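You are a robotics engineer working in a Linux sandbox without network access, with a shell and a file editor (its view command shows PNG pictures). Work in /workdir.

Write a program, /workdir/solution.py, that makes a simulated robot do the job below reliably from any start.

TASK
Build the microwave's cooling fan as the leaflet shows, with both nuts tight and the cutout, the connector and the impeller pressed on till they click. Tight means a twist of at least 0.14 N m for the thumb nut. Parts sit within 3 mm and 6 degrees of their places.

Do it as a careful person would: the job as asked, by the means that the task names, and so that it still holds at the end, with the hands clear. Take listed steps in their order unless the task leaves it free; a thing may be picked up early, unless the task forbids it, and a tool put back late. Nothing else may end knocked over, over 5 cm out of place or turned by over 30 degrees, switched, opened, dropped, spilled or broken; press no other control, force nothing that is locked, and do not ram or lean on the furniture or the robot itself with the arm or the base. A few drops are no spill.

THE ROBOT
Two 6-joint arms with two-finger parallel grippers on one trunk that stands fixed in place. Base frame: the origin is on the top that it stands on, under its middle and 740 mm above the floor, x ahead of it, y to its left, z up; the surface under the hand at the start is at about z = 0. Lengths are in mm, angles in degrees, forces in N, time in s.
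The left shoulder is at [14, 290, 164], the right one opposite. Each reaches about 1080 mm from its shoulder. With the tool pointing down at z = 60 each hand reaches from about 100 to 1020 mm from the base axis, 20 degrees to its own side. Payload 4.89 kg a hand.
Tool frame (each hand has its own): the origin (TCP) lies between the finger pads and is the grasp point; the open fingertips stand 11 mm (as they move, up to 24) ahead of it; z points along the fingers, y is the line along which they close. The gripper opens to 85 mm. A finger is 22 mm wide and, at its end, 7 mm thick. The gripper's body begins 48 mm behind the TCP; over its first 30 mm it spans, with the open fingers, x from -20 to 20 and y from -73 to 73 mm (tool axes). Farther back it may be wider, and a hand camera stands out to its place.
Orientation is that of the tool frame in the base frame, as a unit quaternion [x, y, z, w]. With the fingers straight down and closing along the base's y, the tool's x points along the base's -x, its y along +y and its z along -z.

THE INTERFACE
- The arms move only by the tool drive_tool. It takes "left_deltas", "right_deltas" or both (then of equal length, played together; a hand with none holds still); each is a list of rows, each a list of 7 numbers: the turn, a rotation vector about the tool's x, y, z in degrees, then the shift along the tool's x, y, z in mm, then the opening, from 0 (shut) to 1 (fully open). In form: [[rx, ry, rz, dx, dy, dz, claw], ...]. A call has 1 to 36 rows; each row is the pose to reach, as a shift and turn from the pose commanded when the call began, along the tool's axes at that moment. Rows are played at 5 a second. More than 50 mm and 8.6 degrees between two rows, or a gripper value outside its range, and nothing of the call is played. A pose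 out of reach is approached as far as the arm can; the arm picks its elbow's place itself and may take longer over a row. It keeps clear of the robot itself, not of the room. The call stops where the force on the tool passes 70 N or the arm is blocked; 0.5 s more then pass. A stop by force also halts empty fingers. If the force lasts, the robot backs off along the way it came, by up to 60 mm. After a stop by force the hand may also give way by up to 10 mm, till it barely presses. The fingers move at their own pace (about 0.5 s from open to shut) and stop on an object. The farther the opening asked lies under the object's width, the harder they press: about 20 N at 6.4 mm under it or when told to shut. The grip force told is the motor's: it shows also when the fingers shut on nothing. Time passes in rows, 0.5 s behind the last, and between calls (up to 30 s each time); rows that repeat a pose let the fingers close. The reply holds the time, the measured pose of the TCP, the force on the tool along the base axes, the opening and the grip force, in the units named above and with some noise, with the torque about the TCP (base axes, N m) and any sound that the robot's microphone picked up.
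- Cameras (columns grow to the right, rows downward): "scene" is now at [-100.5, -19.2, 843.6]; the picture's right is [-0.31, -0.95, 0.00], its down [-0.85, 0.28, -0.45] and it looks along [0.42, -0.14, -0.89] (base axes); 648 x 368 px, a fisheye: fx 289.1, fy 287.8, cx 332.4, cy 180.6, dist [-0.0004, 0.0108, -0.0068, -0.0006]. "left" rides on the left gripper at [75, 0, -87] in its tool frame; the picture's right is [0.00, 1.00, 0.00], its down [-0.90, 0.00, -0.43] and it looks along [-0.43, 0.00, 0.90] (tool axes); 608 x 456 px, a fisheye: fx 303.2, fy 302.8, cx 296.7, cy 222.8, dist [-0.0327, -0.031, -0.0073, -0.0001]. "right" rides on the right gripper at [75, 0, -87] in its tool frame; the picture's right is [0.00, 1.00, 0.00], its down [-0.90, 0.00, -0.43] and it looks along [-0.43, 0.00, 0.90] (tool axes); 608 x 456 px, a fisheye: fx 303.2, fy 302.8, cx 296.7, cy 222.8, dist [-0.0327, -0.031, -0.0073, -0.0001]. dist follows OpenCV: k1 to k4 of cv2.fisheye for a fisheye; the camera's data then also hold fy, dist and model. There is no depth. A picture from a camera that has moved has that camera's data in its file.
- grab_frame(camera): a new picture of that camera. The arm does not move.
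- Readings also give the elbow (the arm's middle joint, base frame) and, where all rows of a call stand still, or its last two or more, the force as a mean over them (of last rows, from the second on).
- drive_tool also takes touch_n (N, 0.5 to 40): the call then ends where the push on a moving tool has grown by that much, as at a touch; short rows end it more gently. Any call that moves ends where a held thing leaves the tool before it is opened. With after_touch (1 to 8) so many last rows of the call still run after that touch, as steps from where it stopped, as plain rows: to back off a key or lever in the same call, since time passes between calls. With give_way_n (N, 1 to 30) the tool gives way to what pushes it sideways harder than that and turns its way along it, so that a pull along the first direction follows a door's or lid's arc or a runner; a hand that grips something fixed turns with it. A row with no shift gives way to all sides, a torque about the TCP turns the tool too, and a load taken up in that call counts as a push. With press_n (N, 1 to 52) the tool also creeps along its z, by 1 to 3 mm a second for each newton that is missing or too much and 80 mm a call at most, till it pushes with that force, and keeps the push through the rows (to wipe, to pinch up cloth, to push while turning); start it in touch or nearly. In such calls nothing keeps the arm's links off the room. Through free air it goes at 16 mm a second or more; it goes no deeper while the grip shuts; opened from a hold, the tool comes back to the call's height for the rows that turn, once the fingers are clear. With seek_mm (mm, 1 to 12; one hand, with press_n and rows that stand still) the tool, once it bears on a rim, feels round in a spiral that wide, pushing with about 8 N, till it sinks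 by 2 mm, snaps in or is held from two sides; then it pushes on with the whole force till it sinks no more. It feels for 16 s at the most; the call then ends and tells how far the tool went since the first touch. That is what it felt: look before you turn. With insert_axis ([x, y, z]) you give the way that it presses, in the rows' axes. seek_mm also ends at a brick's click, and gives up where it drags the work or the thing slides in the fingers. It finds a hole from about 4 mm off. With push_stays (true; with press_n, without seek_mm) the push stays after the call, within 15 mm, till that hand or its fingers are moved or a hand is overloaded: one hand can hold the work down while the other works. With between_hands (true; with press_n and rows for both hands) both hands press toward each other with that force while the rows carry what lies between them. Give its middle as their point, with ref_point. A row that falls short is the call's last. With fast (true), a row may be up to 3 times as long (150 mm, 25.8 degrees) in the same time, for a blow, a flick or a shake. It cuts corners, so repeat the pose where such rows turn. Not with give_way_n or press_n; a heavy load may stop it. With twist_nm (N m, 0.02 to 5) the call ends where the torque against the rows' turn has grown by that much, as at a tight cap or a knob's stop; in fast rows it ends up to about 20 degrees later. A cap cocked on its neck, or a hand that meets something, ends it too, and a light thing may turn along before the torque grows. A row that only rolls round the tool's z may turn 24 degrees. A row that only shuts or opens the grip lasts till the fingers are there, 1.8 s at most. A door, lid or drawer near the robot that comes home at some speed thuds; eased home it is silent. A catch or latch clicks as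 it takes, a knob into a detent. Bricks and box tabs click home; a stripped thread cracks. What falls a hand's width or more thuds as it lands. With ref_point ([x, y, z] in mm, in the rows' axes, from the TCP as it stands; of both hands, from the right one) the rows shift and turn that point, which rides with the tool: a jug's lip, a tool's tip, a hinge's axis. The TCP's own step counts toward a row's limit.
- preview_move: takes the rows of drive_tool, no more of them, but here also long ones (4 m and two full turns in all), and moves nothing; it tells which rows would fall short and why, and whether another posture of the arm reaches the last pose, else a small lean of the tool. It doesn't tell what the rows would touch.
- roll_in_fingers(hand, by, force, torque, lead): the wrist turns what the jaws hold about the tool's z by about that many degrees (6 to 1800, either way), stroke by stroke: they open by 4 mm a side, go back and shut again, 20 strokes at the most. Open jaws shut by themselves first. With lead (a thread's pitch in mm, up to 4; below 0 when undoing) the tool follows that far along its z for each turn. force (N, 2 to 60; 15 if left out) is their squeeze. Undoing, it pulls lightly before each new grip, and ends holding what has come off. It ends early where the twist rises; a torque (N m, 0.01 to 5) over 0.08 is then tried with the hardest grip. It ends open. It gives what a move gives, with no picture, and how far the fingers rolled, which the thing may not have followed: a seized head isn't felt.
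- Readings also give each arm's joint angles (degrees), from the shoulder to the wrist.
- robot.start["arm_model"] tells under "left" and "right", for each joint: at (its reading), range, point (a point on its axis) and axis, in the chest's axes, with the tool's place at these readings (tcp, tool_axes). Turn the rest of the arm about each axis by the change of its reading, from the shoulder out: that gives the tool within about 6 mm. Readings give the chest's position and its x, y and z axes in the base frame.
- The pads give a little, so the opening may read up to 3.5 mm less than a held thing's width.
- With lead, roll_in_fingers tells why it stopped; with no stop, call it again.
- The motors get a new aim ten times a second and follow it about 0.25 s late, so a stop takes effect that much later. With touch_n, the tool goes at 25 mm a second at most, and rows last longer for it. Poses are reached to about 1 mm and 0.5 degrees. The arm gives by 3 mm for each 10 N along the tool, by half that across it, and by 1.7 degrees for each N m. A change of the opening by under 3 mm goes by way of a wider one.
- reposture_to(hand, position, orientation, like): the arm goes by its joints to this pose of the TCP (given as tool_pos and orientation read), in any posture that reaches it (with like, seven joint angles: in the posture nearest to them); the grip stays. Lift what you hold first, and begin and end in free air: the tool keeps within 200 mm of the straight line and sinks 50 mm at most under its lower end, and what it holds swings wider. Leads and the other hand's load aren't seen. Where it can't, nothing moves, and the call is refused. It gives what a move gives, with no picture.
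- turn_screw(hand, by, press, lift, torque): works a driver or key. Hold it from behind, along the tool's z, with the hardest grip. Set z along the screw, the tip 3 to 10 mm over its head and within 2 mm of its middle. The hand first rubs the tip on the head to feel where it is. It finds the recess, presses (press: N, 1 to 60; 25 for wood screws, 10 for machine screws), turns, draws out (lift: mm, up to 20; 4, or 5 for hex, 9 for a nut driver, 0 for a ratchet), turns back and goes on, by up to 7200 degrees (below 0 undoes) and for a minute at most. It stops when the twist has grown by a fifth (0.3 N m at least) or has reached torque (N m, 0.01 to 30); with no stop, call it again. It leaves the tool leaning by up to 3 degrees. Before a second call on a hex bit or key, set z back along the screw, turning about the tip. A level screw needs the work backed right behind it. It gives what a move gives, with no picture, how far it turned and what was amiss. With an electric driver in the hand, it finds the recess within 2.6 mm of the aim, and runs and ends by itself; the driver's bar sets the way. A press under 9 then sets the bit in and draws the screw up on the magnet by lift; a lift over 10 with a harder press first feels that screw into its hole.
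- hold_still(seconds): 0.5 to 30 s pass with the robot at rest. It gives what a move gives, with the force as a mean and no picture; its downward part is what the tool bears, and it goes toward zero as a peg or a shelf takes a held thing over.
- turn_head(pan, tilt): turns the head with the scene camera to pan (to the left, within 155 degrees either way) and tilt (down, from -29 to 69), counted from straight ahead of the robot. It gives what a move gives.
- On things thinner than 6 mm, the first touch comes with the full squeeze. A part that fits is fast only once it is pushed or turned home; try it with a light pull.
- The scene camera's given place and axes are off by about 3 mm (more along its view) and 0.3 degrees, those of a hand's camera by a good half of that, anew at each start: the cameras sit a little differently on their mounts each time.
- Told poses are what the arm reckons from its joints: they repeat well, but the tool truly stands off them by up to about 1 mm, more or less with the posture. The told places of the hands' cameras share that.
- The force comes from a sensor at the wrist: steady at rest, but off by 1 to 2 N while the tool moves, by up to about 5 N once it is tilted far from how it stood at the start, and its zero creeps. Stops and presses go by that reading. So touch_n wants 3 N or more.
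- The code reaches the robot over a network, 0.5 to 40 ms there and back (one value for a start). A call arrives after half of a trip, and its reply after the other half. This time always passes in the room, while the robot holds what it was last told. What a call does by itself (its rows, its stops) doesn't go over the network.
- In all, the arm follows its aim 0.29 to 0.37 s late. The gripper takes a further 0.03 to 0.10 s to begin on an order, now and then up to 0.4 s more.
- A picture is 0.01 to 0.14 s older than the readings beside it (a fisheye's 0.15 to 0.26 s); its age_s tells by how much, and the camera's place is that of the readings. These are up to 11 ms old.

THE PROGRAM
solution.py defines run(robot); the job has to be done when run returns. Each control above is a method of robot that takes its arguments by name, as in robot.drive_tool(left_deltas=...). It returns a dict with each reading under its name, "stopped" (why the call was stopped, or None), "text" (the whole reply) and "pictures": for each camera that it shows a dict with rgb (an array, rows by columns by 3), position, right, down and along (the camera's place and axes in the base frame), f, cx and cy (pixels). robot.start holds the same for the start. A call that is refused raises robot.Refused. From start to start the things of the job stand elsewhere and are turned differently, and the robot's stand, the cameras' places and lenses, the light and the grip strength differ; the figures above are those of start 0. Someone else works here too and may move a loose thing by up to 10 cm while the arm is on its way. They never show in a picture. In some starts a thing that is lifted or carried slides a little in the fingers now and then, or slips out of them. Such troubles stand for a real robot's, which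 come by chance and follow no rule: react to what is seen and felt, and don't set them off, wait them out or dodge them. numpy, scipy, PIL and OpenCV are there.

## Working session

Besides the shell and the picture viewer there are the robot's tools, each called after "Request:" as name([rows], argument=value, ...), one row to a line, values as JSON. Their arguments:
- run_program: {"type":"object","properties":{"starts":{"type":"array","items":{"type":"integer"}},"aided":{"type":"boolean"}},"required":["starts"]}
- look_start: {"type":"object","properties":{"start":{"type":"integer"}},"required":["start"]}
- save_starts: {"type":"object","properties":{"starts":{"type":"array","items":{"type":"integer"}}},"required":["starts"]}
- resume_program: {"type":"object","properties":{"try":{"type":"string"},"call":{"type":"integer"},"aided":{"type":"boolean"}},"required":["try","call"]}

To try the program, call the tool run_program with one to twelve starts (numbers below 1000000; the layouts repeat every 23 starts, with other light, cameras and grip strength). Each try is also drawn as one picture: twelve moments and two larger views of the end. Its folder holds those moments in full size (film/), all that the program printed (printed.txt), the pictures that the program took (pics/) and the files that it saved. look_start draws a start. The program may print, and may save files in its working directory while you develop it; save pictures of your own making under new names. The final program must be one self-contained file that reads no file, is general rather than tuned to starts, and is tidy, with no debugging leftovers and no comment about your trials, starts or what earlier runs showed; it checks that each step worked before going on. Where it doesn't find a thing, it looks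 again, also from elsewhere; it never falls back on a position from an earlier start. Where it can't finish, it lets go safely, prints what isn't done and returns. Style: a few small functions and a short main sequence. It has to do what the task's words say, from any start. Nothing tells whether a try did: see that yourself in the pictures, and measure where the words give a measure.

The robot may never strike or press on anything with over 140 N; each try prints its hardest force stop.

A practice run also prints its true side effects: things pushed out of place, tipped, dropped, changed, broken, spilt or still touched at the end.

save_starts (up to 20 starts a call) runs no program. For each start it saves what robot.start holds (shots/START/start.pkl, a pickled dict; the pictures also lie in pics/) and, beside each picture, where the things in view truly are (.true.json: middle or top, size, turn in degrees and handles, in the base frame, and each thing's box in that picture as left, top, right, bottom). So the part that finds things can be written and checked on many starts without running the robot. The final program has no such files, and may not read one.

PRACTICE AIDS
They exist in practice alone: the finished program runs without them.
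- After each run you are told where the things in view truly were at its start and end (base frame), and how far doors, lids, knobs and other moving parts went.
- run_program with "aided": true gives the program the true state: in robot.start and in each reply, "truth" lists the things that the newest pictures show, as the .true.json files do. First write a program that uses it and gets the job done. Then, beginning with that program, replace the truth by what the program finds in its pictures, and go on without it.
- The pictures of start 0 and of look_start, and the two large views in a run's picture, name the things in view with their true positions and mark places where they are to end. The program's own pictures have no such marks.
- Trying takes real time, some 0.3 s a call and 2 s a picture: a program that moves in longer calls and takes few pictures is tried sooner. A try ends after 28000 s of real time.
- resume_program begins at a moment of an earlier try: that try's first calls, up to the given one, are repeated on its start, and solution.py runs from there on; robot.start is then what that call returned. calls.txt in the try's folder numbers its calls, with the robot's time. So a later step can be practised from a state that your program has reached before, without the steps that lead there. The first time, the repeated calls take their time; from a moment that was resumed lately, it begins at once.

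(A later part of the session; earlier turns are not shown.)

```bash
cd /workdir && cat mk.sh && wc -l src/*.py && cat src/a_geom.py src/b_edges.py | head -400
```

```text
#!/bin/bash
cd /workdir; cat src/[a-y]_*.py "$@" > solution.py; python3 -m py_compile solution.py
   60 src/a_geom.py
  274 src/b_edges.py
  162 src/c_parts.py
  234 src/d_find.py
  247 src/e_hand.py
   75 src/f_plan.py
  160 src/g_bench.py
  404 src/h_work.py
 1616 total
"""Builds the microwave's cooling fan with two arms, guided by the hand cameras and by touch."""
import collections
import contextlib
import functools
import itertools

import cv2
import numpy as np
from scipy import ndimage
from scipy.spatial import KDTree
from scipy.spatial.transform import Rotation

# ---------------------------------------------------------------- poses (4 x 4 matrices, mm and degrees)


def pose(at=(0, 0, 0), yaw=0.0, turn=None):
    """The pose at a point, turned about z by yaw, or by the rotation vector turn."""
    T = np.eye(4)
    T[:3, :3] = cv2.Rodrigues(np.radians((0, 0, yaw) if turn is None else turn))[0]
    T[:3, 3] = at
    return T


DOWN = pose(turn=(0, 180, 0))
inv = np.linalg.inv
norm = np.linalg.norm


def apply(T, points):
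    return np.asarray(points, float) @ T[:3, :3].T + T[:3, 3]


def shifted(T, x=0.0, y=0.0, z=0.0):
    return pose((x, y, z)) @ T


def turn_of(T):
    return Rotation.from_matrix(T[:3, :3]).as_rotvec(degrees=True)


def yaw_of(T):
    return np.degrees(np.arctan2(-T[0, 1], T[1, 1]))


def bearing(way):
    return np.degrees(np.arctan2(way[1], way[0]))


def tilt_of(T):
    return np.degrees(np.arccos(np.clip(T[2, 2], -1, 1)))


def wrap(angle, period=360):
    return (angle + period / 2) % period - period / 2


def unit(angle):
    return np.stack([np.cos(np.radians(angle)), np.sin(np.radians(angle)), 0 * np.asarray(angle)], -1)


# ---------------------------------------------------------------- shapes and their fit to pictures


class Shape:
    """A thing made of upright tubes (x, y, inner radius, outer radius, z0, z1), boxes
    (x0, x1, y0, y1, z0, z1), further lines and sheets of points. It has points along its edges and a cloud all over."""

    def __init__(self, tubes=(), boxes=(), lines=(), step=1.5, sheets=()):
        self.tubes, self.boxes, self.step = tubes, boxes, step
        lines = list(lines)
        for x, y, inner, outer, z0, z1 in tubes:
            lines += [circle(x, y, outer, z0), circle(x, y, outer, z1)] + [circle(x, y, inner, z1)] * bool(inner)
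        for x0, x1, y0, y1, z0, z1 in boxes:
            lines += [oblong(x0, x1, y0, y1, z) for z in (z0, z1)]
            lines += [[(x, y, z0), (x, y, z1)] for x in (x0, x1) for y in (y0, y1)]
        self.points, self.tangents = self.sample(lines)
        self.size = norm(np.ptp(self.points, axis=0))
        low, high = self.points.min(0), self.points.max(0)
        self.middle = np.r_[self.points[:, :2].mean(0), (low[2] + high[2]) / 2]
        grid = np.mgrid[tuple(slice(a + 0.1, b, 3) for a, b in zip(low, high))].reshape(3, -1).T
        self.cloud = np.vstack([self.points, *sheets, grid[self.holds(grid, 0) & ~self.holds(grid, -3)]])

    def sample(self, lines):
        points, tangents = [np.zeros((0, 3))], [np.zeros((0, 3))]
        for line in map(np.array, lines):
            run = np.r_[0, np.cumsum(norm(np.diff(line, axis=0), axis=1))]
            count = max(int(run[-1] / self.step + 0.37), 1)
            at = (np.arange(count) + 0.5) * run[-1] / count
            a, b = (np.stack([np.interp(at + d, run, c) for c in line.T], 1) for d in (-0.05, 0.05))
            points.append((a + b) / 2)
            tangents.append((b - a) * 10)
        return np.vstack(points), np.vstack(tangents)

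    def holds(self, points, margin=-0.25):
        """Which points lie within the shape, grown by the margin."""
        x, y, z = np.moveaxis(points, -1, 0)
        hit = np.zeros(x.shape, bool)
        for cx, cy, inner, outer, z0, z1 in self.tubes:
            r = np.hypot(x - cx, y - cy)
            hit |= (r < outer + margin) & (r > inner - margin - (inner == 0)) & (z > z0 - margin) & (z < z1 + margin)
        for x0, x1, y0, y1, z0, z1 in self.boxes:
            hit |= ((x > x0 - margin) & (x < x1 + margin) & (y > y0 - margin) & (y < y1 + margin)
                    & (z > z0 - margin) & (z < z1 + margin))
        return hit

    def hides(self, points, eye):
        """Which points the shape hides from the eye."""
        way = eye - points
        way /= norm(way, axis=1, keepdims=True)
        return self.holds(points[:, None] + way[:, None] * (np.linspace(0, 1, 48) ** 2 * self.size)[:, None]).any(1)

    def edges(self, eye):
        """Points and tangents of all edges, with the tubes' outlines as the eye sees them."""
        lines = []
        for x, y, _, r, z0, z1 in self.tubes:
            toward = np.degrees(np.arctan2(eye[1] - y, eye[0] - x))
            spread = np.degrees(np.arccos(min(r / (np.hypot(eye[0] - x, eye[1] - y) + 1e-6), 1)))
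            lines += [[r * unit(toward + s) + (x, y, z) for z in (z0, z1)] for s in (spread, -spread)]
        points, tangents = self.sample(lines)
        return np.vstack([self.points, points]), np.vstack([self.tangents, tangents])


class Turned(Shape):
    """A shape at the pose T."""

    def __init__(self, shape, T):
        self.shape, self.T, self.size = shape, T, shape.size
        self.points, self.cloud, self.middle = apply(T, shape.points), apply(T, shape.cloud), apply(T, shape.middle)

    def holds(self, points):
        return self.shape.holds(apply(inv(self.T), points))

    def edges(self, eye):
        points, tangents = self.shape.edges(apply(inv(self.T), eye))
        return apply(self.T, points), tangents @ self.T[:3, :3].T


def circle(x, y, r, z, start=0, end=360):
    return r * unit(np.linspace(start, end, 73)) + (x, y, z)


def oblong(x0, x1, y0, y1, z):
    return [(x0, y0, z), (x1, y0, z), (x1, y1, z), (x0, y1, z), (x0, y0, z)]


def fingertip(opening):
    """How far the fingertips stand ahead of the tool's origin."""
    return np.sqrt(57.15 ** 2 - (opening / 2 - 4.9) ** 2) - 32.8


def gripper_boxes(opening):
    """Boxes round the pads, the fingers, their links and the palm, in the tool frame."""
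    y, tip = opening / 2, fingertip(opening)
    half = [(11, y, y + 7.5, tip - 38, tip), (11, y + 7, y + 14, tip - 45, tip - 18),
            (14, y, y + 32, tip - 58, tip - 33), (20, y / 2, y / 2 + 50, -62, tip - 50), (24, 0, 60, -80, -48)]
    return [(-x, x, *sorted((s * y0, s * y1)), z0, z1) for x, y0, y1, z0, z1 in half for s in (1, -1)]


def corners(box):
    return np.array([(x, y, z) for x in box[:2] for y in box[2:4] for z in box[4:]], float)


THING, GREY, BLACK, GOLD, RED, WOOD, EDGE = range(7)
BARE = {THING: -0.8, WOOD: 0.6}  # weights of these colours that favour bare mat or wood


class View:
    """A fisheye picture with the camera's pose and a mask of the pixels that the gripper leaves free."""

    def __init__(self, picture, mount=np.eye(4), tool=None, opening=0):
        self.lens = {key: picture[key] for key in ("f", "fy", "cx", "cy", "dist")}
        self.image = cv2.GaussianBlur(picture["rgb"].astype(np.float32), (0, 0), 0.6)
        axes = Rotation.from_matrix(np.stack([picture[key] for key in ("right", "down", "along")], 1))
        self.told = pose(picture["position"], turn=axes.as_rotvec(degrees=True))
        self.camera = self.told @ mount
        self.free = np.zeros(self.image.shape[:2], np.uint8)
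        cv2.circle(self.free, (int(picture["cx"]), int(picture["cy"])), int(0.47 * self.free.shape[1]), 1, -1)
        self.free[:3] = self.free[-3:] = 0
        if tool is not None:
            self.free[-50:] = 0
            for box in gripper_boxes(opening):
                hull = cv2.convexHull(self.pixels(apply(tool, corners(box))).round().astype(np.int32))
                cv2.fillConvexPoly(self.free, hull, 0)

    def grain(self):
        """For each pixel: how clear an edge runs there, with the doubled angle of its normal."""
        slope = np.stack(np.gradient(self.image, axis=(1, 0)), -1)
        grain = doubled(slope).sum(2) / ((slope ** 2).sum((2, 3))[..., None] + 6 ** 2)
        return cv2.GaussianBlur(grain * self.free[..., None], (0, 0), 1.0)

    def colours(self):
        """For each pixel, how far it is of each colour (0 to 255), judged against the mat. What is not mat is THING."""
        shades = np.log(self.image + 8)
        pixels = np.stack(np.mgrid[:shades.shape[1]:6, :shades.shape[0]:6], -1).reshape(-1, 2)
        sample = read(shades, pixels[self.sees(pixels) & (self.rays(pixels)[:, 2] < -0.6)])
        green = 2 * sample[:, 1] - sample[:, 0] - sample[:, 2]
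        red, light, blue = np.moveaxis(shades - np.median(sample[green > np.percentile(green, 90) - 0.1], 0), -1, 0)
        red, blue = red - light, blue - light
        pale = ramp(red, 0.03, 0.1) * ramp(light, 0.25, 0.45)
        thing = np.max([ramp(red + blue, 0.04, 0.17), ramp(red, 0.08, 0.2), pale], 0)
        plain = thing * ramp(red - blue, 0.35, 0.15)
        black = plain * ramp(light, -0.25, -0.55)
        gold = ramp(blue, -0.2, -0.45) * thing
        ruby = ramp(red + blue, 0.35, 0.65)
        wood = ramp(red, 0.2, 0.3) * (1 - ruby) * ramp(blue, -0.5, -0.35)
        edge = norm(self.grain, axis=2)
        return (255 * np.dstack([thing, plain - black, black, gold, ruby, wood, edge])).astype(np.uint8)

    def bend(self, angle):
        return np.polyval([*self.lens["dist"][::-1], 1], angle ** 2)

    def pixels(self, points):
        x, y, z = np.moveaxis(apply(inv(self.camera), points), -1, 0)
        r = np.hypot(x, y) + 1e-9
        angle = np.minimum(np.arctan2(r, z), 1.4)
        scale = angle * self.bend(angle) / r
        lens = self.lens
        return np.stack([lens["cx"] + lens["f"] * scale * x, lens["cy"] + lens["fy"] * scale * y], -1)

    def rays(self, pixels):
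        lens = self.lens
        xy = (np.asarray(pixels, float) - (lens["cx"], lens["cy"])) / (lens["f"], lens["fy"])
        angle = r = norm(xy, axis=-1, keepdims=True) + 1e-9
        for _ in range(10):
            angle = r / self.bend(np.minimum(angle, 1.2))
        return np.concatenate([xy * np.sin(angle) / r, np.cos(angle)], -1) @ self.camera[:3, :3].T

    def sees(self, pixels):
        return read(self.free, pixels, cv2.INTER_NEAREST) > 0


def read(image, pixels, how=cv2.INTER_LINEAR):
    """The image's values at a list or a table of pixels."""
    table = pixels.astype(np.float32).reshape(len(pixels), -1, 2)
    return cv2.remap(image, table, None, how).reshape(pixels.shape[:-1] + image.shape[2:])


def ramp(value, start, end):
    return np.clip((value - start) / (end - start), 0, 1)


def doubled(ways):
    x, y = ways[..., 0], ways[..., 1]
    return np.stack([x * x - y * y, 2 * x * y], -1)


def seek_edges(image, pixels, normals, reach):
    """For each pixel: how far along its normal the likeliest edge lies, and how clear that is (0 to 1)."""
    steps = np.arange(-reach - 1, reach + 1.01, 0.5)
    across = pixels[:, None] + steps[:, None] * normals[:, None]
    along = normals[:, None, ::-1] * (1, -1)
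    profile = sum(read(image, across + d * along, cv2.INTER_CUBIC) for d in (-1, 0, 1)) / 3
    slope = norm(profile[:, 2:] - profile[:, :-2], axis=2)
    before, here, after, steps = slope[:, :-2], slope[:, 1:-1], slope[:, 2:], steps[2:-2]
    merit = ((here >= before) & (here > after)) * np.sqrt(here) * np.exp(-(steps / reach) ** 2)
    best = np.arange(len(pixels)), merit.argmax(1)
    a, b, c = before[best], here[best], after[best]
    found = merit[best] > 0
    offset = steps[best[1]] + 0.25 * (a - c) / np.minimum(a - 2 * b + c, -1e-6)
    return found * offset, found * b ** 2 / (b ** 2 + 8 ** 2)


def outline(shape, T, view, covers=()):
    """The shape's edge points that the view shows, their pixels, the pixels' slopes by the points, and the normals."""
    eye = view.camera[:3, 3]
    points, tangents = shape.edges(apply(inv(T), eye))
    shown = view.sees(view.pixels(apply(T, points)))
    for cover, at in [(shape, T), *covers]:
        shown[shown] = ~cover.hides(apply(inv(at) @ T, points[shown]), apply(inv(at), eye))
    points, tangents = apply(T, points[shown]), tangents[shown] @ T[:3, :3].T
    pixels = view.pixels(points)
    slopes = np.stack([view.pixels(points + 0.01 * axis) - pixels for axis in np.eye(3)], 2) / 0.01
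    along = np.einsum("nij,nj->ni", slopes, tangents)
    return points, pixels, slopes, along[:, ::-1] * (1, -1) / (norm(along, axis=1, keepdims=True) + 1e-9)


def scan(shape, poses, views, span, count=3, covers=()):
    """Shifts each of the poses about over the table, by up to the span; returns those that meet the most edges."""
    shifts = np.mgrid[-span:span + 1, -span:span + 1, :1].reshape(3, -1).T
    scores = np.zeros((len(poses), len(shifts)))
    for (k, T), view in itertools.product(enumerate(poses), views):
        _, pixels, slopes, normals = outline(shape, T, view, covers)
        if len(pixels):
            grain = read(view.grain, pixels[:, None] + shifts @ slopes.transpose(0, 2, 1))
            scores[k] += np.einsum("nsk,nk->s", grain, doubled(normals)) / max(len(pixels), 20)
    cube = scores.reshape(len(poses), 2 * span + 1, -1)
    peaks = np.where(cube == ndimage.maximum_filter(cube, (1, 3, 3)), cube, -9).ravel().argsort()[::-1][:count]
    return [shifted(poses[peak // len(shifts)], *shifts[peak % len(shifts)]) for peak in peaks]


def edge_terms(shape, T, view, reach, covers):
    """Edge offsets in one view, their weights, and their slopes by a motion of the thing and of the camera."""
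    points, pixels, slopes, normals = outline(shape, T, view, covers)
    if not len(points):
        return np.zeros(0), np.zeros(0), np.zeros((0, 12))
    offsets, weights = seek_edges(view.image, pixels, normals, reach)
    pull = np.einsum("ni,nij->nj", normals, slopes)

    def by_motion(frame):
        local = pull @ frame[:3, :3]
        return np.hstack([local, np.radians(np.cross(apply(inv(frame), points), local))])

    return offsets, weights, np.hstack([by_motion(T), -by_motion(view.camera)])


def fit(shape, T, views, spread, reaches=(6, 4, 3, 2, 1.5, 1.5), covers=(), pivot=np.eye(4)):
    """Moves the pose T till the shape's edges lie on those in the views; returns it with the share of edges met.
    The spread tells how far it may shift and turn in the frame T @ pivot. With six figures more, the views'
    cameras are corrected on their mount too."""
    stiffness = 1 / np.r_[spread, np.zeros(12 - len(spread))].clip(1e-4) ** 2
    total, lever = np.zeros(12), np.eye(12)
    back = inv(pivot)[:3, :3]
    lever[:3, :3] = lever[3:6, 3:6] = back.T
    lever[:3, 3:6] = np.radians(np.cross(pivot[:3, 3], back).T)
    for reach in reaches:
        offsets, weights, slopes = map(np.concatenate, zip(*(edge_terms(shape, T, v, reach, covers) for v in views)))
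        slopes, step = slopes @ lever, np.zeros(12)
        for _ in range(4):
            trust = weights / (1 + ((offsets - slopes @ step) / (0.3 * reach)) ** 2) ** 2
            step = np.linalg.solve(slopes.T @ (slopes * trust[:, None]) + np.diag(stiffness),
                                   slopes.T @ (trust * offsets) - stiffness * total)
        total += step
        T = T @ pivot @ pose(step[:3], turn=step[3:6]) @ inv(pivot)
        for view in views if len(spread) > 6 else ():
            view.camera = view.camera @ pose(step[6:9], turn=step[9:])
    return T, np.sum(weights * (abs(offsets) < 1)) / max(len(offsets), 20)


def share_met(shape, T, view):
    return fit(shape, T, [view], (0.5, 0.5, 0.5), (2, 1.5))[1]
```

```bash
cd /workdir && cat src/c_parts.py src/d_find.py | head -700
```

```text
# ---------------------------------------------------------------- the fan's parts, each with its origin under its axis

CORNERS = (57.8, 61.8, 0), (-69.8, 61.8, 90), (-69.8, -61.8, 180), (57.8, -61.8, 270)
BASE = Shape(boxes=[(-86.8, 74.8, -84.6, 84.6, 0, 17.5), (34.4, 48.1, -15.8, 15.8, 20, 31)], step=3,
             lines=[np.vstack([circle(x, y, 8.2, 20, a, a + 90) for x, y, a in CORNERS] + [[(66, 61.8, 20)]])])
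BRIDGE = Shape([(0, 0, 7.3, 12.5, 0, 8), (0, 30, 2.8, 8, 4, 8), (0, -30, 2.8, 8, 4, 8)],
               [(-7, 7, 10, 26.5, 4, 8), (-7, 7, -26.5, -10, 4, 8)], [circle(0, 0, 7.3, 8)])
BRIDGE_BACK = Shape([(0, 0, 3, 12.5, 0, 8), (30, 0, 2.8, 8, 4, 8), (-30, 0, 2.8, 8, 4, 8)],
                    [(10, 26.5, -7, 7, 4, 8), (-26.5, -10, -7, 7, 4, 8)])
BUSH = Shape([(0, 0, 2.6, 7, 0, 11.6)], step=1)
SPACER = Shape([(0, 0, 2.7, 6, 0, 11.6)], step=1)
STATOR = Shape(boxes=[(-22, 50, -38, 38, 0, 16), (25.3, 56.3, 22.4, 25, -8.5, 23.7),
                      (25.3, 56.3, -25, -22.4, -8.5, 23.7), (27, 54, -22.6, 22.6, -6, 23.7),
                      (29.7, 52.5, 2.5, 20.5, 23.7, 28), (29.7, 52.5, -20.5, -2.5, 23.7, 28)],
               lines=[circle(0, 0, 15.7, 16), circle(0, 30, 2.85, 16), circle(0, -30, 2.85, 16),
                      oblong(31.8, 50.4, 4.6, 18.4, 28), oblong(31.8, 50.4, -18.4, -4.6, 28)], step=2)
ROTOR = Shape([(0, 0, 0, 2.5, 0, 76), (0, 0, 0, 14.4, 17, 33.2), (0, 0, 0, 7.3, 33.2, 43)])
NUT = Shape([(0, 0, 2.9, 10.5, 6.1, 15), (0, 0, 0, 5, 0, 6.1)], step=1)
NUT_BACK = Shape([(0, 0, 0, 10.5, 0, 8.7), (0, 0, 2.7, 5, 8.7, 15)], step=1)
CUTOUT = Shape(boxes=[(-9, 9, -6.5, 6.5, 0, 16.7)], lines=[circle(0, 0, 4.5, 17.8)], step=1)
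STUB = [(x, 0, 13.5) for x in (12, 14, 16)]
CONNECTOR = Shape(boxes=[(-9, 9, -6.7, 6.7, 0, 17.2)], step=1, sheets=[STUB])
BLADE = [r * unit(angle) + (0, 0, z) for r, angle, z in ((13, -28, 14.2), (46.5, -27.1, 14.3), (56.3, -13.6, 17.8),
                                                         (56.3, 13.6, 24.8), (46.5, 27.1, 28.1), (13, 28, 28))]
IMPELLER = Shape([(0, 0, 0, 12.9, 12, 40), (0, 0, 0, 4.6, 0, 12)],
                 lines=[apply(pose(yaw=yaw), BLADE) for yaw in range(0, 360, 72)], step=2,
                 sheets=[np.linspace(*apply(pose(yaw=yaw), [a, b]), 12) for yaw in range(0, 360, 72) for k in (0, 1)
                         for a, b in np.linspace((BLADE[k], BLADE[5 - k]), (BLADE[k + 1], BLADE[4 - k]), 10 - 7 * k)])
LEGS = 66.6 * unit(np.array([180, 60, -60]))
SHROUD = Shape([(0, 0, 58.7, 61.5, 78, 104)] + [(x, y, 0, 6.5, 0, 104) for x, y, _ in LEGS], step=3)

# What the hands keep clear of: the base with its studs and pegs, the leaflet, the arms' feet and the head's post.
FIXTURE = Shape([(0, y, 0, 2.5, 20, 83) for y in (30, -30)] + [(x, y, 0, 2.5, 20, 33) for x, y, _ in LEGS],
                [(-87, 75, -85, 85, 15, 20), (34, 48, -16, 16, 20, 31), (44, 75, -115, -85, 0, 21),
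                 (-13, 13, -107, 107, 4, 9)], [oblong(-87, 75, -85, 85, z) for z in (0, 5, 10)], step=3)
FITTINGS = np.vstack([FIXTURE.cloud[FIXTURE.cloud[:, 2] > 21.5]]
                     + [circle(x, y, 3, 21) for x in (54, -66) for y in (58, -58)])
LEAFLET = Shape(lines=[[(s / 2, -218, s * 0.866), (s / 2, 218, s * 0.866)] for s in range(0, 310, 6)], step=6)
LEAFLET_EDGE = Shape(lines=[[(40, -210, 69), (0, -210, 0), (0, 210, 0), (40, 210, 69)]], step=4)
POSTS = [Shape(lines=[circle(x, y, r, z) for z in range(0, 200, 5)], step=5)
         for x, y, r in ((60, 420, 76), (60, -420, 76), (0, 0, 55))]


def lying(shape, tilt=0, roll=0, z=0, yaw=0):
    """The shape's pose when rolled, tipped about y, turned, and laid on the height z, its middle over the origin."""
    T = pose(yaw=yaw) @ pose(turn=(0, tilt, 0)) @ pose(yaw=roll)
    return shifted(T, *-apply(T, shape.middle)[:2], z - apply(T, shape.points)[:, 2].min())


def up_to(lean):
    return sorted(range(-lean, lean + 1, 15), key=abs)


# A way to take a part: the point that the fingertips reach down to, the tool's yaw, the width between the pads, a cost,
# the span that the fingers have to pass if that is wider, the tool's leans, its roll about its own axis, how far the
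# shutting fingers turn the part, and whether the grip is rough and only serves to move the part.
Grip = collections.namedtuple("Grip", "point yaw width cost span leans roll turn rough",
                              defaults=[0, 0, up_to(45), 0, 0, False])


class Kind:
    """A sort of part: how many there are, its shape, the turn after which it looks the same (0 if it is round),
    the weights of its colours, its grips, how far the tool may lean to fit it, the ways it may lie
    (tilt, roll, height), its red spots, points on the stub of its lead, and the weights of the colours around it."""

    def __init__(self, name, count, shape, period, colours, grips, lean,
                 rests=((0, 0, 0),), red=(), stub=(), around=BARE):
        self.name, self.count, self.shape, self.period, self.colours = name, count, shape, period, colours
        self.grips, self.lean, self.red, self.stub = grips, lean, np.reshape(red, (-1, 3)), np.reshape(stub, (-1, 3))
        self.rests = [lying(shape, *rest) for rest in rests]
        self.spins = [pose(yaw=yaw) for yaw in range(0, 360, period or 15)]
        self.large, self.stride = shape.size > 90, min(600 / shape.size, 15)
        self.upright, self.falls, self.put, self.around = self, [], self.rests[0], around

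    def may_fall(self, shape, rest, period, width, flip, point=(0, 0, 1.8)):
        """Adds a way to lie after a fall, as a kind of its own. It is put down tipped by the flip, to right it."""
        shape = Turned(shape, lying(shape, *rest))
        length = np.ptp(shape.points[:, 0])
        sides = [Grip(point, yaw, width) for yaw in (0, 180)] + [Grip((0, 0, 1.8), yaw, length, 9) for yaw in (90, -90)]
        grips = [grip._replace(leans=up_to(60), rough=True)
                 for side in sides for grip in square_or_askew(side, 30, round(np.hypot(width, length)))]
        fall = Kind(self.name, 0, shape, period, self.colours, grips, 0, stub=apply(shape.T, self.stub))
        fall.upright, fall.put = self, lying(shape, flip, z=6)
        self.falls.append(fall)


def square_or_askew(grip, turn, span):
    """The grip on a part with flat sides, as it is, and begun askew by this turn either way."""
    return [grip] + [grip._replace(cost=grip.cost + turn / 4, span=span, turn=sign * turn) for sign in (1, -1)]


def round_grips(z, width):
    """Grips on a small round part: in the middle of the pads, or near their edge."""
    return [Grip((x, 0, z), 0, width, abs(x), leans=up_to(15 if x else 45)) for x in (0, 5, -5)]


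bridge = Kind("bearing bridge", 2, BRIDGE, 180, {GREY: 1, BLACK: 0.6}, lean=15,
              grips=[Grip((0, 0, 1.8), 90, 25)]
              + [Grip((0, 0, 1.8), 90 + sign * off, 25, off ** 2 / 150, span, rough=True)
                 for off, span in ((22, 28), (45, 44), (66, 72)) for sign in (1, -1)])
bush = Kind("bronze bush", 2, BUSH, 0, {THING: 0.6, GOLD: 0.7, RED: -0.3}, lean=15, around={THING: -0.8, WOOD: 0.3},
            grips=round_grips(6.5, 14) + [Grip((0, 0, 2), 0, 14, -3, rough=True)])
spacer = Kind("nylon spacer", 4, SPACER, 0, {GREY: 1, GOLD: -1}, lean=45, grips=round_grips(3, 12))
stator = Kind("stator", 1, STATOR, 360, {THING: 0.7, GOLD: -1, WOOD: -0.3}, lean=0, around={THING: -0.3},
              grips=[Grip((18, 0, z), yaw, 76, z - 3) for yaw in (0, 180) for z in (3, 8)]
              + [Grip((17, 0, 7), yaw, 78.5, 10, rough=True) for yaw in (90, -90)],
              rests=[(-10, 0, 0), (0, 0, 10)], red=[(x, y, 26) for x in (31, 41, 51) for y in (4, 19)])
rotor = Kind("rotor", 1, ROTOR, 0, {GREY: 1, BLACK: 0.5}, lean=45, rests=[(0, 0, 0), (0, 0, 10), (90, 0, 0)],
             grips=[Grip((0, 0, 35.5), 0, 14.6, leans=up_to(30))]
             + [Grip((lean / 11, 0, 46), 0, 5, 6, leans=[lean]) for lean in up_to(45)]
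             + [Grip((x, 0, z), 0, 28.8, leans=[lean], roll=roll, rough=True)
                for x, z, lean in ((-6, 14, 90), (-6, 14, 120), (0, 16, 60)) for roll in (0, 180)]
             + [Grip((8.5, 0, 14), 0, 16.2, 6, leans=[90], roll=roll, rough=True) for roll in (90, -90)])
nut = Kind("thumb nut", 2, NUT, 0, {THING: 0.7, GOLD: 0.4, RED: -1, BLACK: -0.5, WOOD: -0.4}, lean=0,
           grips=[Grip((0, 0, 4), 0, 20), Grip((5, 0, 1.8), 0, 20, 1, rough=True)])
connector = Kind("motor connector", 1, CONNECTOR, 360, {BLACK: 1.1, GREY: 0.8}, lean=30, stub=STUB,
                 grips=[grip for yaw in (0, 180) for grip in square_or_askew(Grip((0, 0, 7), yaw, 13), 25, 20)])
cutout = Kind("thermal cutout", 1, CUTOUT, 180, {THING: 0.4, RED: 1}, lean=15,
              grips=[Grip((0, 0, 7), 90, 18), *square_or_askew(Grip((0, 0, 7), 0, 13, 5), 30, 21)]
              + [Grip((0, 0, 7), yaw, 18, 15, 22, rough=True) for yaw in (60, 120)])
impeller = Kind("impeller", 1, IMPELLER, 72, {GOLD: 0.6, THING: 0.5, WOOD: -0.3}, lean=15,
                grips=[Grip((0, 0, 31), yaw, 26) for yaw in (0, 24, 48)], rests=[(0, 0, 0), (0, 0, 10)])
shroud = Kind("fan shroud", 1, SHROUD, 120, {BLACK: 1.2, GREY: 0.4}, lean=15,
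              grips=[Grip(60.1 * unit(angle) + (0, 0, 95.5), angle + yaw, 2.5, abs(angle) / 10)
                     for angle in (0, 15, -15, 30, -30) for yaw in (90, -90)],
              rests=[(0, 0, 0), (78, 0, 0), (78, 60, 0)])
KINDS = [impeller, stator, shroud, bridge, rotor, cutout, nut, connector, bush, spacer]

bridge.may_fall(BRIDGE_BACK, [0], 180, 25, -110, (-2, 0, 1.8))
bush.may_fall(BUSH, [90], 180, 14, -75)
spacer.may_fall(SPACER, [90], 180, 12, -75)
nut.may_fall(NUT, [90], 360, 20, -90, (5, 0, 4))
nut.may_fall(NUT, [48], 360, 20, -48, (2, 0, 4))
nut.may_fall(NUT_BACK, [0], 0, 20, -90)
cutout.may_fall(CUTOUT, [90], 360, 13, -90, (2, 0, 3))
cutout.may_fall(CUTOUT, [90, 90], 360, 18, -90, (2, 0, 3))
cutout.may_fall(CUTOUT, [180], 180, 13, -90, (2, 0, 3))
connector.may_fall(CONNECTOR, [90, 180], 360, 13, -90, (2, 0, 3))
connector.may_fall(CONNECTOR, [180, 180], 360, 13, -90, (2, 0, 3))
connector.may_fall(CONNECTOR, [90, 90, 0, -90], 360, 17.5, -90, (1, 0, 3))
connector.may_fall(CONNECTOR, [90, -90, 0, 90], 360, 17.5, -90, (1, 0, 3))


class Part:
    """One part: its pose, how surely it was seen, the width by which it is held, and whether it was moved aside."""

    def __init__(self, kind, T, score=np.inf, width=0.0, moved=False):
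        self.kind, self.T, self.score, self.width, self.moved = kind, T, score, width, moved

    @property
    def cloud(self):
        return apply(self.T, self.kind.shape.cloud)

    @property
    def middle(self):
        return apply(self.T, self.kind.shape.middle)

    @property
    def doubtful(self):
        return self.score < 1.3


# ---------------------------------------------------------------- finding things by their colours

CELL, BORDER = 2.5, 100  # the size of a map's cells, and how many empty ones lie round it
MAT, REST, PLATE = 0, 10, 20  # the heights on which a part may lie
TABLE = (-20, 700, -860, 720)  # from and to in x, and in y


class Map:
    """The colours that several views show at the points of a grid over the table, level by level."""

    def __init__(self, views, window=TABLE):
        self.views, self.masks = views, [cv2.erode(view.free, np.ones((13, 13))) for view in views]
        x, y = np.mgrid[window[0]:window[1]:CELL, window[2]:window[3]:CELL]
        self.grid, self.allowed, self.levels = np.dstack([x, y, 0 * x]), np.ones(x.shape, bool), {}

    def hide(self, cloud):
        """Leaves out the pixels that this cloud covers."""
        for view, mask in zip(self.views, self.masks):
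            spots = np.zeros_like(mask)
            pixels = view.pixels(cloud).astype(int)
            pixels = pixels[((pixels >= 0) & (pixels < mask.shape[::-1])).all(1)]
            spots[pixels[:, 1], pixels[:, 0]] = 1
            size = int(2400 / np.percentile(norm(cloud - view.camera[:3, 3], axis=1), 20)) | 1
            mask[cv2.dilate(spots, np.ones((size, size))) > 0] = 0
        self.levels = {}

    def level(self, z):
        """Each colour at this height, as a mean over the views that look down on it."""
        z = max(6 * round(z / 6), 6)
        if z not in self.levels:
            total, weights = np.zeros((*self.allowed.shape, 7), np.float32), np.full((*self.allowed.shape, 1), 1e-3)
            for view, mask in zip(self.views, self.masks):
                x, y, height = view.camera[:3, 3] - (0, 0, z)
                distance = np.sqrt((self.grid[:, :1, 0] - x) ** 2 + (self.grid[:1, :, 1] - y) ** 2 + height ** 2)
                steep = height / distance - 0.5
                for box in ndimage.find_objects((steep > 0) * 1):
                    pixels = view.pixels(self.grid[box] + (0, 0, z))
                    weight = read(mask, pixels, cv2.INTER_NEAREST) * (steep[box].clip(0) * 500 / height) ** 2
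                    total[box] += read(view.colours, pixels) * weight[..., None].astype(np.float32)
                    weights[box] += weight[..., None]
            colours = np.moveaxis(total / weights, 2, 0).astype(np.uint8)
            self.levels[z] = np.pad(colours, ((0, 0), (BORDER, BORDER), (BORDER, BORDER)))
        return self.levels[z]

    def mean(self, points, weights):
        """For each cell: the weighted colours at the points, shifted to that cell, on average."""
        (rows, columns), sums = self.allowed.shape, np.zeros((len(weights), *self.allowed.shape), np.uint16)
        for (x, y, z), (total, colour) in itertools.product(points, list(zip(sums, weights))):
            i, j = BORDER + round(x / CELL), BORDER + round(y / CELL)
            total += self.level(z)[colour, i:i + rows, j:j + columns]
        full = 255 * max(len(points), 1)
        return sum(total * np.float32(weight / full) for total, weight in zip(sums, weights.values()))

    def search(self, cloud, weights, around, yaws, count, red=np.zeros((0, 3))):
        """The best places and yaws for a cloud with these colours within it and around it, as (score, pose)."""
        inside, outside = marks(cloud)
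        terms = (inside, weights), (red, {RED: 1}), (outside, around)
        best, turn, found = np.full(self.allowed.shape, -9.0), np.zeros(self.allowed.shape), []
        for yaw in yaws:
            score = sum(self.mean(apply(pose(yaw=yaw), points), wanted) for points, wanted in terms)
            better = self.allowed & (score > best)
            best[better], turn[better] = score[better], yaw
        for _ in range(count):
            cell = np.unravel_index(best.argmax(), best.shape)
            found.append((best[cell], pose(self.grid[cell], turn[cell])))
            best[norm(self.grid - self.grid[cell], axis=2) < 15] = -9
        return found

    def patches(self, colour, height):
        """Points at this height over all cells of this colour."""
        return self.grid[self.mean([(0, 0, 6)], {colour: 1}) > 0.6] + (0, 0, height)


def spread_out(points, count):
    """So many of the points, each as far as may be from the others."""
    picked, gaps = [points[norm(points - points.mean(0), axis=1).argmax()]], np.inf
    while len(picked) < count:
        gaps = np.minimum(gaps, norm(points - picked[-1], axis=1))
        picked.append(points[gaps.argmax()])
    return np.array(picked)


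def marks(cloud):
    """Some points a little within the cloud, and some a little beside it."""
    tree, flat = KDTree(cloud), KDTree(cloud[:, :2])
    inside = np.array([cloud[near].mean(0) for near in tree.query_ball_point(spread_out(cloud, 32), 8)])
    around = np.vstack([inside + 14 * unit(angle) for angle in range(0, 360, 30)])
    return inside, spread_out(around[flat.query(around[:, :2])[0] > 7], 32)


def nearest(views, T, count=3):
    """The views that show the pose best."""
    seeing = [view for view in views if view.sees(view.pixels(T[None, :3, 3]))[0]]
    return sorted(seeing, key=lambda view: norm(view.camera[:3, 3] - T[:3, 3]))[:count]


def bare(kind, T, views):
    """How far the views show a greener or lighter shade than the part's where the stub of its lead should be."""
    if not len(kind.stub):
        return 0.0
    points, signs = np.vstack([apply(T, kind.shape.middle) + (0, 0, 7), apply(T, kind.stub)]), []
    for view in views:
        pixels = view.pixels(points)
        shades = np.log(read(view.image, pixels) + 8)
        red, green, blue = (shades[1:] - shades[0]).T
        signs.append(np.maximum(ramp(2 * green - red - blue, 0.1, 0.25), ramp(green, 0.6, 0.9)) * view.sees(pixels[1:]))
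    return np.max(signs, 0).mean()


def settle(kind, T, views):
    """Fits a part that lies close to the pose T to the views; returns the pose and the share of edges met."""
    shape = kind.shape
    if kind.large or tilt_of(T) > 45:
        return max((fit(shape, T, views, (4, 4, 4, 5, 5, 5), (*wide, 4, 3, 2, 1.5, 1.5), pivot=pose(shape.middle))
                    for wide in ((), (12, 9, 6))), key=lambda pair: pair[1])
    T, share = fit(shape, T, views, (3, 3, 0, 0, 0, 10 * bool(kind.period)), (4, 3, 2, 1.5))
    return T, share - 0.003 * min(T[2, 3], PLATE) - 0.25 * bare(kind, T, views[:2])


def best_fit(kind, T, views, levels):
    """Finds a part within some mm of the pose T, however it is turned, and on one of the levels if it is small;
    returns the pose and the share of edges met."""
    views, shape = nearest(views, T), kind.shape
    if not views:
        return T, 0.0
    middle = pose(apply(T, shape.middle))
    turns = [pose(yaw=yaw) for yaw in np.arange(0, kind.period or 1, kind.stride)]
    poses = [middle @ turn @ inv(middle) @ T if kind.period == 360 else T @ turn for turn in turns]
    if tilt_of(T) > 45:
        poses = [middle @ pose(yaw=yaw) @ inv(middle) @ start
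                 for start in poses[::3] for yaw in (-8, 0, 8, 172, 180, 188)]
    elif not kind.large:
        poses = [shifted(start, z=level - T[2, 3]) for start in poses for level in levels]
    starts = scan(shape, poses, views, 10, 30 if kind is not kind.upright else 8 if len(kind.stub) else 3)
    return max((settle(kind, start, views) for start in [T, *starts]), key=lambda pair: pair[1])


def propped(part, views):
    """The part as it would stand best if its lead kept it tilted."""
    shape, middle, parts = part.kind.shape, pose(part.middle), []
    for turn in [(0, 0, 0), *20 * unit(np.arange(0, 360, 60))]:
        T = middle @ pose(turn=turn) @ inv(middle) @ part.T
        T = shifted(T, z=part.T[2, 3] - apply(T, shape.points)[:, 2].min())
        T, share = fit(shape, T, views, (4, 4, 2, 10, 10, 10), (9, 6, 4, 3, 2, 1.5, 1.5), pivot=pose(shape.middle))
        afloat = abs(apply(T, shape.points)[:, 2].min() - part.T[2, 3])
        parts.append(Part(part.kind, T, share - 0.25 * bare(part.kind, T, views) - 0.02 * afloat - 0.08))
    return max(parts, key=lambda part: part.score)


def recognise(bench, kind, T, views):
    """The part near the pose T; if one of its sort may have fallen, in whichever way it lies."""
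    usual, upset = kind.upright, kind.upright in bench.upset
    parts = [Part(way, *best_fit(way, T, views, bench.levels(T))) for way in [usual, *usual.falls * upset]]
    if upset and len(usual.stub) and max(part.score for part in parts) > 0.25:
        parts += [propped(part, nearest(views, T, 2)) for part in parts]
    favour = 0.12 if len(usual.stub) else 0.03
    return max(parts, key=lambda part: part.score + 0.02 * (part.kind is kind) + favour * (part.kind is usual))


def candidates(bench, kind, chart, wanted, on_base=False):
    """Parts of this kind that the chart may show; the search ends once as many as are wanted are beyond doubt.
    On the base, a part shows by its edges rather than by its colour."""
    guesses, found, weights = [], [], ({EDGE: 2}, {EDGE: -1}) if on_base else (kind.colours, kind.around)
    for rest in [shifted(rest, z=PLATE * on_base) for rest in kind.rests]:
        period = kind.period if tilt_of(rest) < 45 else 360
        yaws = np.arange(0, period or 1, max(kind.stride, 6))
        guesses += [(score, T @ rest) for score, T in
                    chart.search(apply(rest, kind.shape.cloud), *weights, yaws, wanted + 8, apply(rest, kind.red))]
    for score, T in sorted(guesses, key=lambda guess: -guess[0]):
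        if score > 0.12 and sum(part.score > 1.4 for part in distinct(found)) < wanted:
            part = recognise(bench, kind, T, chart.views)
            part.score += min(score, 0.7) - 0.2 * any(norm(part.middle - decoy) < 30 for decoy in bench.decoys)
            found.append(part)
    return found


def distinct(parts):
    """The surest part at each place, the surest of all first."""
    kept = []
    for part in sorted(parts, key=lambda part: -part.score):
        if all(norm(other.middle - part.middle) > 13 for other in kept):
            kept.append(part)
    return kept


def identify(bench, chart):
    """Finds the missing parts in the chart: the large ones first, and then what the others hid."""
    found, wanted, small = [], bench.missing(), [cutout, nut, connector, bush, spacer]
    for kinds, least in (([impeller], 1), ([stator], 1.1), ([shroud], 0.85), ([bridge], 1.1), ([rotor], 1.1),
                         (small, 1.1), ([bridge, rotor, *small], 1)):
        if shroud in kinds:
            chart.hide(bench.fixed[0])
        seen = [part for kind in kinds if wanted[kind] for part in candidates(bench, kind, chart, wanted[kind])]
        for part in distinct(seen):
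            if part.score > least and wanted[part.kind.upright]:
                wanted[part.kind.upright] -= 1
                found.append(part)
                chart.hide(part.cloud)
    return found


def fit_base(T, views):
    """Finds the bolted base within some mm of the pose T; returns the pose and the share of edges met."""
    poses = [T @ pose((0, 0, z - T[2, 3]), yaw) for z in range(-12, 13, 4) for yaw in np.linspace(-3, 3, 5)]
    starts = scan(BASE, poses, views, 14)
    return max((fit(BASE, start, views, (3, 3, 3, 0, 0, 2), (4, 3, 2)) for start in starts), key=lambda pair: pair[1])


def fit_mount(T, views):
    """From views all round the base: its pose, the correction of the camera's mount, and the share of edges met."""
    seen, before = [fit_base(T, [view])[0] for view in views], views[0].camera
    T = pose(np.mean(seen, 0)[:3, 3] * (1, 1, 0), np.median([yaw_of(S) for S in seen]))
    shift = np.mean([(T - S)[:3, 3] @ view.camera[:3, :3] for S, view in zip(seen, views)], 0)
    for view in views:
        view.camera = view.camera @ pose(shift)
    T, share = fit(BASE, T, views, (3, 3, 0, 0, 0, 1, 2, 2, 2, 0.25, 0.25, 0.25), (4, 3, 2, 2, 1.5, 1.5))
    return T, inv(before) @ views[0].camera, share


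def find_fixture(views):
    """The pose of the bolted base, and the share of its edges met."""
    chart = Map(views, (120, 480, -420, 420))
    guesses = chart.search(FIXTURE.cloud[FIXTURE.cloud[:, 2] < 25], {GREY: 1, BLACK: 1}, BARE, np.arange(-42, 43, 3), 2)
    return max((fit_base(T, nearest(views, T)) for _, T in guesses), key=lambda pair: pair[1])


def find_leaflet(views):
    """The pose of the leaflet's lower edge, which lies beyond the base."""
    chart = Map(views)
    chart.allowed = abs(chart.grid[..., 0] - 510) < 100
    T = chart.search(LEAFLET.cloud[LEAFLET.cloud[:, 2] < 40], {THING: 1}, BARE, np.arange(-30, 31, 2), 1)[0][1]
    return scan(LEAFLET_EDGE, [T @ pose(yaw=yaw) for yaw in np.arange(-2, 2.1, 0.5)], views, 28, 1)[0]
```

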